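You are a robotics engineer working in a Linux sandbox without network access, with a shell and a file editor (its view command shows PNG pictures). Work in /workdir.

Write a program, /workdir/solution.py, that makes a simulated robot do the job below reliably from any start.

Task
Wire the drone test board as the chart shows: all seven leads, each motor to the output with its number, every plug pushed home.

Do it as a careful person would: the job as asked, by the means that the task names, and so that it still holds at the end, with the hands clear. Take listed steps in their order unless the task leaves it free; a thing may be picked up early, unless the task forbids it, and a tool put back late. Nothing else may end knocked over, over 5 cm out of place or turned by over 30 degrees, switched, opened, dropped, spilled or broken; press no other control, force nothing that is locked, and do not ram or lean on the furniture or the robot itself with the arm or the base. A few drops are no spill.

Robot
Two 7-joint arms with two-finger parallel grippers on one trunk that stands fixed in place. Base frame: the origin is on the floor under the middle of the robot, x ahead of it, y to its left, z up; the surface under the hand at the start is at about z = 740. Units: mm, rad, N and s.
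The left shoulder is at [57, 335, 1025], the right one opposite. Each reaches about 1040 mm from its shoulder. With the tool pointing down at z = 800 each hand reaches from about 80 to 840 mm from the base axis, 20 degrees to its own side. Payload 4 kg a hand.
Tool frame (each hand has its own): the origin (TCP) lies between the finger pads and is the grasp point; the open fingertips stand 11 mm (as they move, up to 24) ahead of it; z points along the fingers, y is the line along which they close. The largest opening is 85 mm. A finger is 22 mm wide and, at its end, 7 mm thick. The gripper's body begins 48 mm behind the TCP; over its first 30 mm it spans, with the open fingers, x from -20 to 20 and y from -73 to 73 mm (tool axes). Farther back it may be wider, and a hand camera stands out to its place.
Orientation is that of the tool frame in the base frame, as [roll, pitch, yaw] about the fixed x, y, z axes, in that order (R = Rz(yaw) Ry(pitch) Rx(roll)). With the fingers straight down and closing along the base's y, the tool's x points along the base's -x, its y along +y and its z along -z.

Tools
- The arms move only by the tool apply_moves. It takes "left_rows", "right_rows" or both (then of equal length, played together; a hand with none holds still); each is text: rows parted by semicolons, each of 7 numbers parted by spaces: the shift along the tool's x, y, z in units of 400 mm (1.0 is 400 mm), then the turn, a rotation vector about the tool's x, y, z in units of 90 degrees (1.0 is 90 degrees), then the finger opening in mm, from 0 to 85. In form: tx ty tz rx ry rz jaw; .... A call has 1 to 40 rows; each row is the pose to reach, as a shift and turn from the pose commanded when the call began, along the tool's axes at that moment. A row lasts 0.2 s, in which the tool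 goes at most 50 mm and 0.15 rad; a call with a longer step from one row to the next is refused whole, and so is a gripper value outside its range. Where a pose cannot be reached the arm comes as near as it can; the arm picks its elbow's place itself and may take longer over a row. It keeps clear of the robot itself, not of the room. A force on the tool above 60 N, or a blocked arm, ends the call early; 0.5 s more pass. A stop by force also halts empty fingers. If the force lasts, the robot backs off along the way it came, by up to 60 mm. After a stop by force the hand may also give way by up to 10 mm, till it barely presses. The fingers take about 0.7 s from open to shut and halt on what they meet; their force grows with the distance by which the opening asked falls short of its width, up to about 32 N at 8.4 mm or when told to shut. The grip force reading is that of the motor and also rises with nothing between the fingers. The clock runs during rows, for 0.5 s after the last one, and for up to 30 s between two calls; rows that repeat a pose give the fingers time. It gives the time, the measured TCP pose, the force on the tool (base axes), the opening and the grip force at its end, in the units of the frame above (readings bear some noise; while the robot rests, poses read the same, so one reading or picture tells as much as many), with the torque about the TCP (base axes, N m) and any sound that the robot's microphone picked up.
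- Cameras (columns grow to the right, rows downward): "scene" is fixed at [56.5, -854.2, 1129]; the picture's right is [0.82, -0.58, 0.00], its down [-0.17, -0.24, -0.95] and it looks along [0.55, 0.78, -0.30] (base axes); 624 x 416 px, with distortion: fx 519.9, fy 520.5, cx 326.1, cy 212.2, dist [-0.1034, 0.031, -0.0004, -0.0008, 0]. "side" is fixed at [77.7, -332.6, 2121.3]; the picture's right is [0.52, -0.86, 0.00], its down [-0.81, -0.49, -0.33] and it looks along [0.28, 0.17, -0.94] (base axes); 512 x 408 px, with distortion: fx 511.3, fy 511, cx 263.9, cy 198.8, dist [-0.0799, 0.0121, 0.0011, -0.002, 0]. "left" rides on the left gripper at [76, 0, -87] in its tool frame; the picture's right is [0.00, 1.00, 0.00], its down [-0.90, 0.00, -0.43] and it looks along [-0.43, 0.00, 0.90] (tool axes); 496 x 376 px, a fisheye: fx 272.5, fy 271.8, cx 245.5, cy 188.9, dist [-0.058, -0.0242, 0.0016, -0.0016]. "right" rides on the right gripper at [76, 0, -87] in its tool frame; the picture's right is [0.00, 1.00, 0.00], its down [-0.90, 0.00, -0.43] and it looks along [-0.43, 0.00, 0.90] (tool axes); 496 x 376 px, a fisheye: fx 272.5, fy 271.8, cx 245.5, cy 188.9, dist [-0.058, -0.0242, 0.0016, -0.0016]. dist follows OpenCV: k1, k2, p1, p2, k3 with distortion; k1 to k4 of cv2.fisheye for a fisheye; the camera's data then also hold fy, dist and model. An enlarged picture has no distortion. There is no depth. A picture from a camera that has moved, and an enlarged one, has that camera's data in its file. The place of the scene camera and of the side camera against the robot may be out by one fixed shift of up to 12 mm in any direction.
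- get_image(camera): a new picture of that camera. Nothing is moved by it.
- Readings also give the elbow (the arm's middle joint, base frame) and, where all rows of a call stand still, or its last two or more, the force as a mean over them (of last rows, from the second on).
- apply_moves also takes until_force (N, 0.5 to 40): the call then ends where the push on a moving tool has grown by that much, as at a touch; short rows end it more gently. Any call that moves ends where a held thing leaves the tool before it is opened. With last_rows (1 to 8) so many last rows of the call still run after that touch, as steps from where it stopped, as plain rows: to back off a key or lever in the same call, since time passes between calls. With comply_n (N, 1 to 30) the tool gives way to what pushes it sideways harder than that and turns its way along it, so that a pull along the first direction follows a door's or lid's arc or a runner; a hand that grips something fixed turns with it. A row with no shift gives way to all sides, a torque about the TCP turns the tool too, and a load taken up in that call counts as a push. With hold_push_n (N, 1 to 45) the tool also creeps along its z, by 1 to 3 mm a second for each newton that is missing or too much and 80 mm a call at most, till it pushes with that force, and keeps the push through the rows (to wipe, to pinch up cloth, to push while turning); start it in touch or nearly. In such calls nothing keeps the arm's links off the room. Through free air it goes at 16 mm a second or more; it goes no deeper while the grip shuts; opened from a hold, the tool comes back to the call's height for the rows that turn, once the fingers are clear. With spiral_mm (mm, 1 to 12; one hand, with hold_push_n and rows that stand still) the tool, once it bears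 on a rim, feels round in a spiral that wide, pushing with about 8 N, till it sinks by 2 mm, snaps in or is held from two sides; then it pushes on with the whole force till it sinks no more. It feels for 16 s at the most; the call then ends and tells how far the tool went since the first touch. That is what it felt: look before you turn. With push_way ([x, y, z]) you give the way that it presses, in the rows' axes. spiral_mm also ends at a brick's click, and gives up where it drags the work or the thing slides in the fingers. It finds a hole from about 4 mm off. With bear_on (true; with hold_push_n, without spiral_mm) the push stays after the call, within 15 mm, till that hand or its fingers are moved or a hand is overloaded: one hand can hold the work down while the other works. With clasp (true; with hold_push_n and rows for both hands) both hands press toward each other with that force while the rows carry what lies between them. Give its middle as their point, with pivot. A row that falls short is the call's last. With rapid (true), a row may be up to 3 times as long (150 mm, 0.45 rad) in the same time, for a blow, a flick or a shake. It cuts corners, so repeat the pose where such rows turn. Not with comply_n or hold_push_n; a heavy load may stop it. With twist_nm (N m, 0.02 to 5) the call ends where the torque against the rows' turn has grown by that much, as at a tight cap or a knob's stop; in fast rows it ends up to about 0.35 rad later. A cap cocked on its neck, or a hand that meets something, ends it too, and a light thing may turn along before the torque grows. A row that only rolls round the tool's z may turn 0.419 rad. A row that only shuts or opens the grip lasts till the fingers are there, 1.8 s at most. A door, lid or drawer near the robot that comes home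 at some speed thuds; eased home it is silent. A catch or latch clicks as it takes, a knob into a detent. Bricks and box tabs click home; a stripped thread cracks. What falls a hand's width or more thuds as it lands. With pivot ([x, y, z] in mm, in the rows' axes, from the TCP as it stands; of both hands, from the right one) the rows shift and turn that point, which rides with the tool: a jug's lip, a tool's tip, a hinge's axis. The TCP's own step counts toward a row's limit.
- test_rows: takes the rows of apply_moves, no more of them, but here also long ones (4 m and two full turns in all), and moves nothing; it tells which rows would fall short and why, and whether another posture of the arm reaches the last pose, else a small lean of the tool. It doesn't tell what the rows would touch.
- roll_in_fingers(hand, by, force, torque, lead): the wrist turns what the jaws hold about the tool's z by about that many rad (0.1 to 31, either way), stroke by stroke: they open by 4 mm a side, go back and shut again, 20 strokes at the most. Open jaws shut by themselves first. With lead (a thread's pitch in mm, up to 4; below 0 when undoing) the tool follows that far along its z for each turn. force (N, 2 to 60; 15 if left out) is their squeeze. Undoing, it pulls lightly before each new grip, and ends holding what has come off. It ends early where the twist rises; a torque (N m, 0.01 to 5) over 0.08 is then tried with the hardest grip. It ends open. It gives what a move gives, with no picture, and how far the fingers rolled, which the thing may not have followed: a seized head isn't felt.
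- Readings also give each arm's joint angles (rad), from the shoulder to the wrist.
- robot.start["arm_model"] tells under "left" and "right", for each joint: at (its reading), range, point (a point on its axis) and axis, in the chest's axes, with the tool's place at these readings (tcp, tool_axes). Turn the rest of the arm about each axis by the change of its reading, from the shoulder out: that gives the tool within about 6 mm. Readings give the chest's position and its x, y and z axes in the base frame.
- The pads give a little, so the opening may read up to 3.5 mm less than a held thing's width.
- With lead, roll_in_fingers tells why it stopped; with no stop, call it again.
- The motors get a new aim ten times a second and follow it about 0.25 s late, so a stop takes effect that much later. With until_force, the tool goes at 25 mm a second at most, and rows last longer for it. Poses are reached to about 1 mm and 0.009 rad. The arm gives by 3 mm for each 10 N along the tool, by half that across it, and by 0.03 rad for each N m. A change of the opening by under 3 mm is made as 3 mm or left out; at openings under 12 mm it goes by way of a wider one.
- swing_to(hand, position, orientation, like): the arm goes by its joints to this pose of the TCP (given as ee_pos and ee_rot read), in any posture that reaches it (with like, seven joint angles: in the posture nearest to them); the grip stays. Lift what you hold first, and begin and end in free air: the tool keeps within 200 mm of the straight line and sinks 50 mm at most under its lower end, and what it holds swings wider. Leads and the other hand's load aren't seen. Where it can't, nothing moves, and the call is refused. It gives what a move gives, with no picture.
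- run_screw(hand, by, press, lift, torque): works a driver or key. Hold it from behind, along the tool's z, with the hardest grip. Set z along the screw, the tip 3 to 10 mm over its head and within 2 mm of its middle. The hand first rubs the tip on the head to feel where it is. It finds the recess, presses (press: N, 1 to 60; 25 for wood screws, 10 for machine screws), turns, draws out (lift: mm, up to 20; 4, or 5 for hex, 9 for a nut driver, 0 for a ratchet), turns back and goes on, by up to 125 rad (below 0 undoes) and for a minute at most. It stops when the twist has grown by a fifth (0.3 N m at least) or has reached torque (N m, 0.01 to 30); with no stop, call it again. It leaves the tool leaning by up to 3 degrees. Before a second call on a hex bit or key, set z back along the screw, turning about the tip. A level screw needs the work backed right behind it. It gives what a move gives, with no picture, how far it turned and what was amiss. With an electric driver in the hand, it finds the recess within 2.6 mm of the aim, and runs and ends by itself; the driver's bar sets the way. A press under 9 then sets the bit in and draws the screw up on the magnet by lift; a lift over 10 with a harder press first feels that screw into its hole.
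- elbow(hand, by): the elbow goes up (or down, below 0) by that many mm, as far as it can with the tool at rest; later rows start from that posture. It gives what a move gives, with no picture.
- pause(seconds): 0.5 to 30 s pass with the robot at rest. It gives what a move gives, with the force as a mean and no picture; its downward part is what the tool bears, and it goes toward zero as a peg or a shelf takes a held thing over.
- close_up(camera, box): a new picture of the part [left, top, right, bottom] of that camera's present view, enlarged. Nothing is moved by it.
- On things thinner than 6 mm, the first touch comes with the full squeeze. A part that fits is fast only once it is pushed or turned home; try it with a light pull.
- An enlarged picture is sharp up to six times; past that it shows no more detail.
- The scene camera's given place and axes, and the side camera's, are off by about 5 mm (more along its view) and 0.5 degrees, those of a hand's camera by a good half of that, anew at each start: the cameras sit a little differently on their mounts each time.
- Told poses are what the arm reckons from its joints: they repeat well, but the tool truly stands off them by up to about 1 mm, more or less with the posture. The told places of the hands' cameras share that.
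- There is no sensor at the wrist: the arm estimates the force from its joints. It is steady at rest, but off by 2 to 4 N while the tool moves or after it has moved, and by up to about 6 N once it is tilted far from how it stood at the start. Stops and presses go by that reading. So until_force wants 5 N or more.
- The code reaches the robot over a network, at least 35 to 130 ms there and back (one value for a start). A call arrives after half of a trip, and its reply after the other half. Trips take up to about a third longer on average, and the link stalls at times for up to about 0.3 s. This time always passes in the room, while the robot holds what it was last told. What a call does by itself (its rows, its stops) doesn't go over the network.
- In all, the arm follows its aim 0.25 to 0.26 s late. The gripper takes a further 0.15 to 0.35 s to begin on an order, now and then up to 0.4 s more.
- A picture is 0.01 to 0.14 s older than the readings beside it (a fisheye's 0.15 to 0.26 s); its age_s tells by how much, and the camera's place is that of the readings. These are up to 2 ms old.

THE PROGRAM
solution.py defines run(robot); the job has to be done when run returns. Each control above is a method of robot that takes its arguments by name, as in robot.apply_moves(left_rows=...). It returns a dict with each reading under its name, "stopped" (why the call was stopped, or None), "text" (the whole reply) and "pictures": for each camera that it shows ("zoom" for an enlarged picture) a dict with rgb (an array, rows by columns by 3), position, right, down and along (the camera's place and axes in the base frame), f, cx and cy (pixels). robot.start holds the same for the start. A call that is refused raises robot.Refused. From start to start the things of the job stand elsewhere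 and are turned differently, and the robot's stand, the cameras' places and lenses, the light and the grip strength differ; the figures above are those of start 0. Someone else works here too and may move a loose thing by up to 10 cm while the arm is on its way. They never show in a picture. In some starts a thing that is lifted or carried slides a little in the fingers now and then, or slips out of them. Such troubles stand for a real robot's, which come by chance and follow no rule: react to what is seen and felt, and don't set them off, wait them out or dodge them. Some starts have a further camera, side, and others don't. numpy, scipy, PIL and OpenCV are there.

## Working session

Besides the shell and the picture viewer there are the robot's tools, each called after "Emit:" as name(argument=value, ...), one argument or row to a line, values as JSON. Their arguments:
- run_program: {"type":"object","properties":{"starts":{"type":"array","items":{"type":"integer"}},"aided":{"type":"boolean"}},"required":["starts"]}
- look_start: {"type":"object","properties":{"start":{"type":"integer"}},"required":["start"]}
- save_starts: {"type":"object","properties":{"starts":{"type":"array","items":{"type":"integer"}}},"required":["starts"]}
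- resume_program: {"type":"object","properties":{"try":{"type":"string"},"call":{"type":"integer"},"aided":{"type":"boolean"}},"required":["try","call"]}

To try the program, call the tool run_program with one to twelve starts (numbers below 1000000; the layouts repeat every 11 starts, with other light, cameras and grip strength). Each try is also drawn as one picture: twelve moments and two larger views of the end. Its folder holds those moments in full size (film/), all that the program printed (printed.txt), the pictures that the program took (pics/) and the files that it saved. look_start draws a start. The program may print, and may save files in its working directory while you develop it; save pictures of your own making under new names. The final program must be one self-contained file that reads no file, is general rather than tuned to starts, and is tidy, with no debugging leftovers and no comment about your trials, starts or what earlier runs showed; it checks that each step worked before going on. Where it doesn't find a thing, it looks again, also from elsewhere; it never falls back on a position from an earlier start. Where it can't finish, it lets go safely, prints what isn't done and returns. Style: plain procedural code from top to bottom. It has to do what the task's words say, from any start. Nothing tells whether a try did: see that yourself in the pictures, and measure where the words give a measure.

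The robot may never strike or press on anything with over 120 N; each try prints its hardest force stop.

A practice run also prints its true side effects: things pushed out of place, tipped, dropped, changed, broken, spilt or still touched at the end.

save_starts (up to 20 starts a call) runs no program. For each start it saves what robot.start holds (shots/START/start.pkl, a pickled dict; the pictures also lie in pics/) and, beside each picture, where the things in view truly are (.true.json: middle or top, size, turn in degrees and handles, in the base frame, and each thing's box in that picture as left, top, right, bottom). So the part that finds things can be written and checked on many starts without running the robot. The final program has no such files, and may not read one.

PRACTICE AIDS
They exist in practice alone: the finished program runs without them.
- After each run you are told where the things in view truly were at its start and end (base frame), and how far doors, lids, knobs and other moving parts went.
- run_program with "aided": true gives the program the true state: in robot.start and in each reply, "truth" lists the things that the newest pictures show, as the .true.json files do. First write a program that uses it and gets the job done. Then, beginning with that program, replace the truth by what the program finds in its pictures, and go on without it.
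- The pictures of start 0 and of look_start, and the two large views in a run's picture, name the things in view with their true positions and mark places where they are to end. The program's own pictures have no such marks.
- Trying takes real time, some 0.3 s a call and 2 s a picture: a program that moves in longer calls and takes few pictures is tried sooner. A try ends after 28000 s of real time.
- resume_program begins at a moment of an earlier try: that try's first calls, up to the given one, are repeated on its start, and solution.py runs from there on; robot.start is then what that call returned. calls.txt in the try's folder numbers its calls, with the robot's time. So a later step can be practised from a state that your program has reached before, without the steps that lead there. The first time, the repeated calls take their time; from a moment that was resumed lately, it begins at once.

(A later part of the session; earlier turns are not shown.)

Emit:
run_program(
  starts=[6,7,8,9,10],
  aided=true,
)

```text
start 6: the program ran to its end; ended at 2587 s after 1310 calls; force stops 2, the hardest at 63 N; side effects: none; picture: runs/020_start6/film.png
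truly, at the start (base frame, mm): red power lead middle [645.0, 238.0, 743.0]; yellow power plug middle [505.0, 204.0, 745.0], turned -73.0 degrees; yellow power plug middle [788.0, 257.0, 745.0], turned -86.0 degrees; red power lead middle [557.0, -303.0, 743.0]; yellow power plug middle [413.0, -304.0, 745.0], turned -90.0 degrees; yellow power plug middle [701.0, -302.0, 745.0], turned -90.0 degrees; red power lead middle [576.0, 240.0, 746.0]; yellow power plug middle [433.0, 253.0, 745.0], turned -90.0 degrees; yellow power plug middle [715.0, 205.0, 746.0], turned -109.0 degrees; red power lead middle [675.0, -354.0, 743.0]; yellow power plug middle [531.0, -340.0, 745.0], turned -95.0 degrees; yellow power plug middle [818.0, -367.0, 745.0], turned -95.0 degrees; black barrel lead middle [657.0, 305.0, 743.0]; black barrel plug middle [517.0, 273.0, 745.0], turned -77.0 degrees; black barrel plug middle [797.0, 338.0, 745.0], turned -77.0 degrees; blue network lead middle [680.0, -420.0, 744.0]
truly, at the end (base frame, mm): red power lead middle [600.0, 47.0, 850.0]; yellow power plug middle [551.0, 78.0, 789.0], turned 90.0 degrees; yellow power plug middle [615.0, 6.0, 789.0], turned 90.0 degrees; red power lead middle [674.0, -144.0, 865.0]; yellow power plug middle [659.0, -178.0, 789.0], turned 90.0 degrees; yellow power plug middle [659.0, -106.0, 789.0], turned 90.0 degrees; red power lead middle [609.0, -142.0, 845.0]; yellow power plug middle [615.0, -106.0, 789.0], turned 90.0 degrees; yellow power plug middle [551.0, -178.0, 789.0], turned 90.0 degrees; red power lead middle [686.0, 33.0, 851.0]; yellow power plug middle [659.0, 6.0, 789.0], turned 90.0 degrees; yellow power plug middle [659.0, 78.0, 789.0], turned 90.0 degrees; black barrel lead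 middle [608.0, -44.0, 864.0]; black barrel plug middle [553.0, -50.0, 789.0], turned 90.0 degrees; black barrel plug middle [637.0, -50.0, 789.0], turned 90.0 degrees; blue network lead middle [586.0, 38.0, 865.0]
OUT 1 to MOTOR 1: injected: the held thing left the tool
OUT 1 to MOTOR 1: stopped in row 6 (right hand): the arm was blocked (upper arm on something outside)
OUT 1 to MOTOR 1: stopped in row 4 (right hand): the arm was blocked (upper arm on something outside)
OUT 1 to MOTOR 1: the hanging plug is not to be made out
OUT 3 to MOTOR 3: the hanging plug is not to be made out
OUT 3 to MOTOR 3: injected: the held thing left the tool
OUT 3 to MOTOR 3: the hanging plug's pose is not to be made out
OUT 3 to MOTOR 3: the hanging plug is not to be made out
OUT 3 to MOTOR 3: the hanging plug is not to be made out
hub 12 V to computer 12 V: injected: the held thing left the tool
OUT 2 to MOTOR 2: injected: the held thing left the tool
CAMERA to USB: the right wrist has turned over
CAMERA to USB: injected: the held thing left the tool
CAMERA to USB: the hanging plug's pose is not to be made out
CAMERA to USB: the hanging plug's pose is not to be made out
CAMERA to USB: the right hand ended 30 mm and 5 degrees short of its goal
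CAMERA to USB: stopped in row 3 (right hand): the force on the tool passed its limit at 62 N (the readings are from after the stop) (hand on the other arm)
CAMERA to USB: the right hand ended 22 mm and 5 degrees short of its goal
CAMERA to USB: stopped in row 4 (right hand): the force on the tool passed its limit at 63 N (the readings are from after the stop) (hand on the other arm)
CAMERA to USB: the right hand ended 24 mm and 5 degrees short of its goal
CAMERA to USB: the right hand ended 24 mm and 6 degrees short of its goal
SCANNER to LAN: injected: the held thing left the tool
SCANNER to LAN: the left hand ended 9 mm and 0 degrees short of its goal
CAMERA to USB: stopped in row 11 (right hand): the arm was blocked (upper arm on something outside)
CAMERA to USB: stopped in row 7 (right hand): the arm was blocked (upper arm on something outside)
CAMERA to USB: the right hand ended 27 mm and 24 degrees short of its goal
CAMERA to USB: the hanging plug's pose is not to be made out
All seven leads are plugged in.

start 7: the program ran to its end; ended at 6720 s after 3340 calls; force stops 0; side effects: none; picture: runs/020_start7/film.png
truly, at the start (base frame, mm): red power lead middle [632.0, 176.0, 743.0]; yellow power plug middle [488.0, 174.0, 745.0], turned -84.0 degrees; yellow power plug middle [775.0, 163.0, 745.0], turned -98.0 degrees; red power lead middle [659.0, -321.0, 743.0]; yellow power plug middle [521.0, -281.0, 745.0], turned -103.0 degrees; yellow power plug middle [798.0, -360.0, 745.0], turned -102.0 degrees; red power lead middle [597.0, 213.0, 743.0]; yellow power plug middle [453.0, 215.0, 745.0], turned -91.0 degrees; yellow power plug middle [741.0, 210.0, 745.0], turned -91.0 degrees; red power lead middle [646.0, -339.0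, 746.0]; yellow power plug middle [510.0, -383.0, 745.0], turned -78.0 degrees; yellow power plug middle [770.0, -268.0, 746.0], turned -53.0 degrees; black barrel lead middle [667.0, 318.0, 743.0]; black barrel plug middle [526.0, 287.0, 745.0], turned -75.0 degrees; black barrel plug middle [807.0, 347.0, 745.0], turned -78.0 degrees; blue network lead middle [629.0, -439.0, 744.0]
truly, at the end (base frame, mm): red power lead middle [609.0, -143.0, 845.0]; yellow power plug middle [551.0, -178.0, 789.0], turned 90.0 degrees; yellow power plug middle [615.0, -106.0, 789.0], turned 90.0 degrees; red power lead middle [683.0, 36.0, 857.0]; yellow power plug middle [659.0, 6.0, 789.0], turned 90.0 degrees; yellow power plug middle [659.0, 78.0, 789.0], turned 90.0 degrees; red power lead middle [672.0, -140.0, 865.0]; yellow power plug middle [659.0, -106.0, 789.0], turned 90.0 degrees; yellow power plug middle [659.0, -178.0, 789.0], turned 90.0 degrees; red power lead middle [597.0, 410.0, 748.0]; yellow power plug middle [715.0, 477.0, 754.0], turned 111.0 degrees; yellow power plug middle [487.0, 325.0, 746.0], turned 155.0 degrees; black barrel lead middle [608.0, -44.0, 864.0]; black barrel plug middle [553.0, -50.0, 789.0], turned 90.0 degrees; black barrel plug middle [637.0, -50.0, 789.0], turned 90.0 degrees; blue network lead middle [611.0, 35.0, 833.0]
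hanging plug is not to be made out
OUT 4 to MOTOR 4: the fingers had no room beside the plug
OUT 4 to MOTOR 4: injected: the held thing left the tool
OUT 2 to MOTOR 2: injected: the held thing left the tool
OUT 2 to MOTOR 2: the hanging plug faces the wrong way
OUT 2 to MOTOR 2: the hanging plug does not come to hang straight
OUT 2 to MOTOR 2: the hanging plug does not come to hang straight
OUT 2 to MOTOR 2: the hanging plug does not come to hang straight
OUT 2 to MOTOR 2: the hanging plug does not come to hang straight
OUT 2 to MOTOR 2: the hanging plug does not come to hang straight
OUT 2 to MOTOR 2: the hanging plug does not come to hang straight
OUT 2 to MOTOR 2: the left hand ended 182 mm and 1 degrees short of its goal
OUT 2 to MOTOR 2: the left hand ended 168 mm and 0 degrees short of its goal
OUT 2 to MOTOR 2: the left hand ended 154 mm and 1 degrees short of its goal
OUT 2 to MOTOR 2: the left hand ended 141 mm and 0 degrees short of its goal
OUT 2 to MOTOR 2: the left hand ended 129 mm and 1 degrees short of its goal
while letting go: the left hand ended 119 mm and 0 degrees short of its goal
while letting go: the left hand ended 110 mm and 0 degrees short of its goal
CAMERA to USB: the left wrist has turned over
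CAMERA to USB: injected: the held thing left the tool
CAMERA to USB: the hanging plug's pose is not to be made out
CAMERA to USB: the hanging plug is not to be made out
CAMERA to USB: the hanging plug's pose is not to be made out
CAMERA to USB: the hanging plug's pose is not to be made out
SCANNER to LAN: injected: the held thing left the tool
OUT 2 to MOTOR 2: the hanging plug does not come to hang straight
OUT 2 to MOTOR 2: the hanging plug does not come to hang straight
OUT 2 to MOTOR 2: the hanging plug does not come to hang straight
OUT 2 to MOTOR 2: the hanging plug is not to be made out
OUT 2 to MOTOR 2: the hanging plug is not to be made out
OUT 2 to MOTOR 2: the hanging plug faces the wrong way
OUT 2 to MOTOR 2: the hanging plug does not come to hang straight
OUT 2 to MOTOR 2: the hanging plug does not come to hang straight
OUT 2 to MOTOR 2: the hanging plug does not come to hang straight
OUT 2 to MOTOR 2: the hanging plug faces the wrong way
OUT 2 to MOTOR 2: the hanging plug does not come to hang straight
OUT 2 to MOTOR 2: the hanging plug does not come to hang straight
OUT 2 to MOTOR 2: the hanging plug does not come to hang straight
OUT 2 to MOTOR 2: the hanging plug does not come to hang straight
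Not done: OUT 2 to MOTOR 2

start 8: the program ran to its end; ended at 3563 s after 1878 calls; force stops 0; side effects: ib network a on the floor; picture: runs/020_start8/film.png
truly, at the start (base frame, mm): red power lead middle [668.0, 196.0, 745.0]; yellow power plug middle [525.0, 203.0, 746.0], turned -99.0 degrees; yellow power plug middle [812.0, 198.0, 745.0], turned -89.0 degrees; red power lead middle [593.0, -275.0, 744.0]; yellow power plug middle [451.0, -254.0, 745.0], turned -99.0 degrees; yellow power plug middle [736.0, -294.0, 748.0], turned -97.0 degrees; red power lead middle [593.0, 201.0, 743.0]; yellow power plug middle [457.0, 156.0, 745.0], turned -78.0 degrees; yellow power plug middle [727.0, 255.0, 745.0], turned -70.0 degrees; red power lead middle [671.0, -299.0, 743.0]; yellow power plug middle [528.0, -290.0, 745.0], turned -88.0 degrees; yellow power plug middle [812.0, -329.0, 745.0], turned -105.0 degrees; black barrel lead middle [650.0, 348.0, 743.0]; black barrel plug middle [511.0, 383.0, 745.0], turned -106.0 degrees; black barrel plug middle [787.0, 305.0, 745.0], turned -111.0 degrees; blue network lead middle [636.0, -388.0, 744.0]
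truly, at the end (base frame, mm): red power lead middle [614.0, -558.0, 749.0]; yellow power plug middle [494.0, -510.0, 751.0], turned -41.0 degrees; yellow power plug middle [719.0, -577.0, 750.0], turned -123.0 degrees; red power lead middle [614.0, 42.0, 842.0]; yellow power plug middle [551.0, 78.0, 789.0], turned 90.0 degrees; yellow power plug middle [615.0, 6.0, 789.0], turned 90.0 degrees; red power lead middle [671.0, -138.0, 866.0]; yellow power plug middle [659.0, -106.0, 789.0], turned 90.0 degrees; yellow power plug middle [660.0, -178.0, 789.0], turned 90.0 degrees; red power lead middle [687.0, 35.0, 850.0]; yellow power plug middle [659.0, 6.0, 789.0], turned 90.0 degrees; yellow power plug middle [659.0, 78.0, 789.0], turned 90.0 degrees; black barrel lead middle [607.0, -44.0, 864.0]; black barrel plug middle [553.0, -50.0, 789.0], turned 90.0 degrees; black barrel plug middle [637.0, -50.0, 789.0], turned 90.0 degrees; blue network lead middle [279.0, -69.0, 31.0]
 (right hand): the arm was blocked (upper arm on something outside)
OUT 4 to MOTOR 4: stopped in row 4 (right hand): the arm was blocked (upper arm on something outside)
OUT 4 to MOTOR 4: the right hand ended 27 mm and 23 degrees short of its goal
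OUT 4 to MOTOR 4: the hanging plug's pose is not to be made out
OUT 4 to MOTOR 4: the hanging plug is not to be made out
OUT 4 to MOTOR 4: the left hand ended 18 mm and 11 degrees short of its goal
OUT 4 to MOTOR 4: the left hand ended 76 mm and 0 degrees short of its goal
OUT 4 to MOTOR 4: the hanging plug is not to be made out
OUT 2 to MOTOR 2: the hanging plug faces the wrong way
OUT 2 to MOTOR 2: the hanging plug faces the wrong way
OUT 2 to MOTOR 2: the hanging plug faces the wrong way
OUT 2 to MOTOR 2: injected: the held thing left the tool
OUT 2 to MOTOR 2: the hanging plug faces the wrong way
OUT 2 to MOTOR 2: the fingers had no room beside the plug
OUT 2 to MOTOR 2: the fingers had no room beside the plug
OUT 2 to MOTOR 2: the fingers had no room beside the plug
OUT 2 to MOTOR 2: the fingers had no room beside the plug
OUT 2 to MOTOR 2: the fingers had no room beside the plug
OUT 2 to MOTOR 2: the fingers had no room beside the plug
OUT 2 to MOTOR 2: the fingers had no room beside the plug
CAMERA to USB: injected: the held thing left the tool
CAMERA to USB: stopped in row 17 (right hand): the held thing left the tool
SCANNER to LAN: injected: the held thing left the tool
SCANNER to LAN: no blue lead is to be seen
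SCANNER to LAN: no blue lead is to be seen
OUT 4 to MOTOR 4: the hanging plug's pose is not to be made out
OUT 4 to MOTOR 4: the hanging plug is not to be made out
OUT 4 to MOTOR 4: the hanging plug's pose is not to be made out
OUT 4 to MOTOR 4: the hanging plug's pose is not to be made out
OUT 4 to MOTOR 4: the hanging plug is not to be made out
OUT 4 to MOTOR 4: the hanging plug's pose is not to be made out
OUT 4 to MOTOR 4: the hanging plug's pose is not to be made out
OUT 4 to MOTOR 4: the hanging plug is not to be made out
OUT 4 to MOTOR 4: the hanging plug faces the wrong way
OUT 4 to MOTOR 4: the hanging plug's pose is not to be made out
OUT 4 to MOTOR 4: the hanging plug is not to be made out
OUT 4 to MOTOR 4: the hanging plug is not to be made out
OUT 4 to MOTOR 4: the hanging plug is not to be made out
OUT 4 to MOTOR 4: the hanging plug is not to be made out
SCANNER to LAN: no blue lead is to be seen
SCANNER to LAN: no blue lead is to be seen
Not done: OUT 4 to MOTOR 4, SCANNER to LAN

start 9: the program ran to its end; ended at 1580 s after 891 calls; force stops 0; side effects: ib power three a on the floor; ib power three b on the floor; picture: runs/020_start9/film.png
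truly, at the start (base frame, mm): red power lead middle [564.0, 193.0, 743.0]; yellow power plug middle [420.0, 203.0, 745.0], turned -94.0 degrees; yellow power plug middle [708.0, 184.0, 745.0], turned -94.0 degrees; red power lead middle [644.0, -325.0, 743.0]; yellow power plug middle [500.0, -309.0, 745.0], turned -96.0 degrees; yellow power plug middle [787.0, -342.0, 745.0], turned -96.0 degrees; red power lead middle [634.0, 213.0, 743.0]; yellow power plug middle [490.0, 218.0, 745.0], turned -92.0 degrees; yellow power plug middle [777.0, 208.0, 745.0], turned -92.0 degrees; red power lead middle [581.0, -350.0, 743.0]; yellow power plug middle [437.0, -348.0, 745.0], turned -91.0 degrees; yellow power plug middle [725.0, -352.0, 745.0], turned -91.0 degrees; black barrel lead middle [697.0, 292.0, 743.0]; black barrel plug middle [553.0, 293.0, 745.0], turned -90.0 degrees; black barrel plug middle [840.0, 291.0, 745.0], turned -90.0 degrees; blue network lead middle [647.0, -425.0, 744.0]
truly, at the end (base frame, mm): red power lead middle [610.0, -144.0, 843.0]; yellow power plug middle [615.0, -106.0, 789.0], turned 90.0 degrees; yellow power plug middle [551.0, -178.0, 789.0], turned 90.0 degrees; red power lead middle [687.0, 35.0, 853.0]; yellow power plug middle [659.0, 6.0, 789.0], turned 90.0 degrees; yellow power plug middle [659.0, 78.0, 789.0], turned 90.0 degrees; red power lead middle [318.0, 236.0, 25.0]; yellow power plug middle [294.0, 109.0, 7.0], turned -28.0 degrees; yellow power plug middle [364.0, 322.0, 12.0], turned -94.0 degrees; red power lead middle [675.0, -146.0, 864.0]; yellow power plug middle [659.0, -178.0, 789.0], turned 90.0 degrees; yellow power plug middle [659.0, -106.0, 789.0], turned 90.0 degrees; black barrel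 lead middle [602.0, -49.0, 866.0]; black barrel plug middle [553.0, -50.0, 789.0], turned 90.0 degrees; black barrel plug middle [637.0, -50.0, 789.0], turned 90.0 degrees; blue network lead middle [596.0, 25.0, 858.0]
OUT 3 to MOTOR 3: injected: the held thing left the tool
OUT 3 to MOTOR 3: the hanging plug faces the wrong way
hub 12 V to computer 12 V: injected: the held thing left the tool
hub 12 V to computer 12 V: the left hand ended 39 mm and 0 degrees short of its goal
while letting go: the left hand ended 69 mm and 0 degrees short of its goal
while letting go: the left hand ended 69 mm and 0 degrees short of its goal
OUT 4 to MOTOR 4: the right wrist has turned over
OUT 4 to MOTOR 4: the hanging plug is not to be made out
OUT 2 to MOTOR 2: injected: the held thing left the tool
OUT 2 to MOTOR 2: no red lead is to be seen
OUT 2 to MOTOR 2: no red lead is to be seen
CAMERA to USB: injected: the held thing left the tool
SCANNER to LAN: injected: the held thing left the tool
OUT 2 to MOTOR 2: no red lead is to be seen
OUT 2 to MOTOR 2: no red lead is to be seen
Not done: OUT 2 to MOTOR 2

start 10: the program ran to its end; ended at 4988 s after 2561 calls; force stops 0; side effects: none; picture: runs/020_start10/film.png
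truly, at the start (base frame, mm): red power lead middle [558.0, 186.0, 743.0]; yellow power plug middle [415.0, 165.0, 745.0], turned -82.0 degrees; yellow power plug middle [701.0, 206.0, 745.0], turned -82.0 degrees; red power lead middle [571.0, -273.0, 743.0]; yellow power plug middle [428.0, -263.0, 745.0], turned -94.0 degrees; yellow power plug middle [715.0, -284.0, 745.0], turned -94.0 degrees; red power lead middle [625.0, 241.0, 743.0]; yellow power plug middle [481.0, 246.0, 745.0], turned -92.0 degrees; yellow power plug middle [769.0, 235.0, 745.0], turned -92.0 degrees; red power lead middle [630.0, -328.0, 745.0]; yellow power plug middle [493.0, -371.0, 745.0], turned -71.0 degrees; yellow power plug middle [770.0, -293.0, 745.0], turned -78.0 degrees; black barrel lead middle [582.0, 291.0, 743.0]; black barrel plug middle [438.0, 289.0, 745.0], turned -89.0 degrees; black barrel plug middle [726.0, 293.0, 745.0], turned -89.0 degrees; blue network lead middle [629.0, -333.0, 744.0]
truly, at the end (base frame, mm): red power lead middle [635.0, 431.0, 761.0]; yellow power plug middle [726.0, 495.0, 745.0], turned 82.0 degrees; yellow power plug middle [566.0, 358.0, 752.0], turned 78.0 degrees; red power lead middle [599.0, -134.0, 854.0]; yellow power plug middle [551.0, -178.0, 789.0], turned 90.0 degrees; yellow power plug middle [615.0, -106.0, 789.0], turned 90.0 degrees; red power lead middle [685.0, 55.0, 856.0]; yellow power plug middle [659.0, 78.0, 789.0], turned 90.0 degrees; yellow power plug middle [659.0, 10.0, 791.0], turned 90.0 degrees; red power lead middle [674.0, -146.0, 865.0]; yellow power plug middle [659.0, -178.0, 789.0], turned 90.0 degrees; yellow power plug middle [659.0, -106.0, 789.0], turned 90.0 degrees; black barrel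 lead middle [622.0, -24.0, 826.0]; black barrel plug middle [553.0, -50.0, 789.0], turned 90.0 degrees; black barrel plug middle [637.0, -50.0, 789.0], turned 91.0 degrees; blue network lead middle [570.0, -523.0, 748.0]
 its goal
SCANNER to LAN: stopped in row 9 (right hand): the arm was blocked (upper arm on something outside)
SCANNER to LAN: stopped in row 10 (right hand): the arm was blocked (upper arm on something outside)
SCANNER to LAN: the right hand ended 27 mm and 23 degrees short of its goal
SCANNER to LAN: the left hand ended 12 mm and 5 degrees short of its goal
SCANNER to LAN: the left hand ended 100 mm and 1 degrees short of its goal
SCANNER to LAN: the left hand ended 91 mm and 0 degrees short of its goal
SCANNER to LAN: the left hand ended 72 mm and 1 degrees short of its goal
SCANNER to LAN: the hanging plug does not come to hang straight
SCANNER to LAN: the hanging plug does not come to hang straight
SCANNER to LAN: the hanging plug does not come to hang straight
OUT 2 to MOTOR 2: the left hand ended 31 mm and 0 degrees short of its goal
OUT 2 to MOTOR 2: the left hand ended 193 mm and 0 degrees short of its goal
OUT 2 to MOTOR 2: the left hand ended 166 mm and 0 degrees short of its goal
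OUT 2 to MOTOR 2: the left hand ended 135 mm and 1 degrees short of its goal
OUT 2 to MOTOR 2: the left hand ended 75 mm and 1 degrees short of its goal
OUT 2 to MOTOR 2: the left hand ended 31 mm and 1 degrees short of its goal
OUT 2 to MOTOR 2: the left hand ended 194 mm and 0 degrees short of its goal
OUT 2 to MOTOR 2: the left hand ended 173 mm and 0 degrees short of its goal
while letting go: the left hand ended 149 mm and 1 degrees short of its goal
while letting go: the left hand ended 126 mm and 1 degrees short of its goal
SCANNER to LAN: the hanging plug does not come to hang straight
SCANNER to LAN: the hanging plug does not come to hang straight
SCANNER to LAN: the hanging plug does not come to hang straight
SCANNER to LAN: the hanging plug does not come to hang straight
SCANNER to LAN: the hanging plug does not come to hang straight
SCANNER to LAN: the hanging plug does not come to hang straight
SCANNER to LAN: the right hand ended 244 mm and 0 degrees short of its goal
SCANNER to LAN: the right hand ended 94 mm and 1 degrees short of its goal
SCANNER to LAN: the right hand ended 79 mm and 1 degrees short of its goal
SCANNER to LAN: the right hand ended 72 mm and 0 degrees short of its goal
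SCANNER to LAN: the right hand ended 66 mm and 1 degrees short of its goal
while letting go: the right hand ended 58 mm and 1 degrees short of its goal
while letting go: the right hand ended 51 mm and 1 degrees short of its goal
Not done: OUT 2 to MOTOR 2, SCANNER to LAN
```

```bash
cd /workdir; ls; wc -l src/*.py; cat build.sh; ls runs | tail -20
```

```text
build.sh
dev
pics
runs
shots
solution.py
src
start0
v
  133 src/a_geom.py
  254 src/b_plug.py
   95 src/c_board.py
  209 src/d_robot.py
  572 src/e_task.py
   58 src/z_debug.py
 1321 total
#!/bin/sh
cd /workdir; cat src/[a-e]_*.py "$@" src/z_debug.py > solution.py; python3 -c "import ast;ast.parse(open('/workdir/solution.py').read())"
015_start3
016_start0
016_start1
016_start2
016_start3
016_start4
016_start5
017_start0
018_start0
018_start1
018_start2
018_start3
018_start4
018_start5
019_start4
020_start10
020_start6
020_start7
020_start8
020_start9
```

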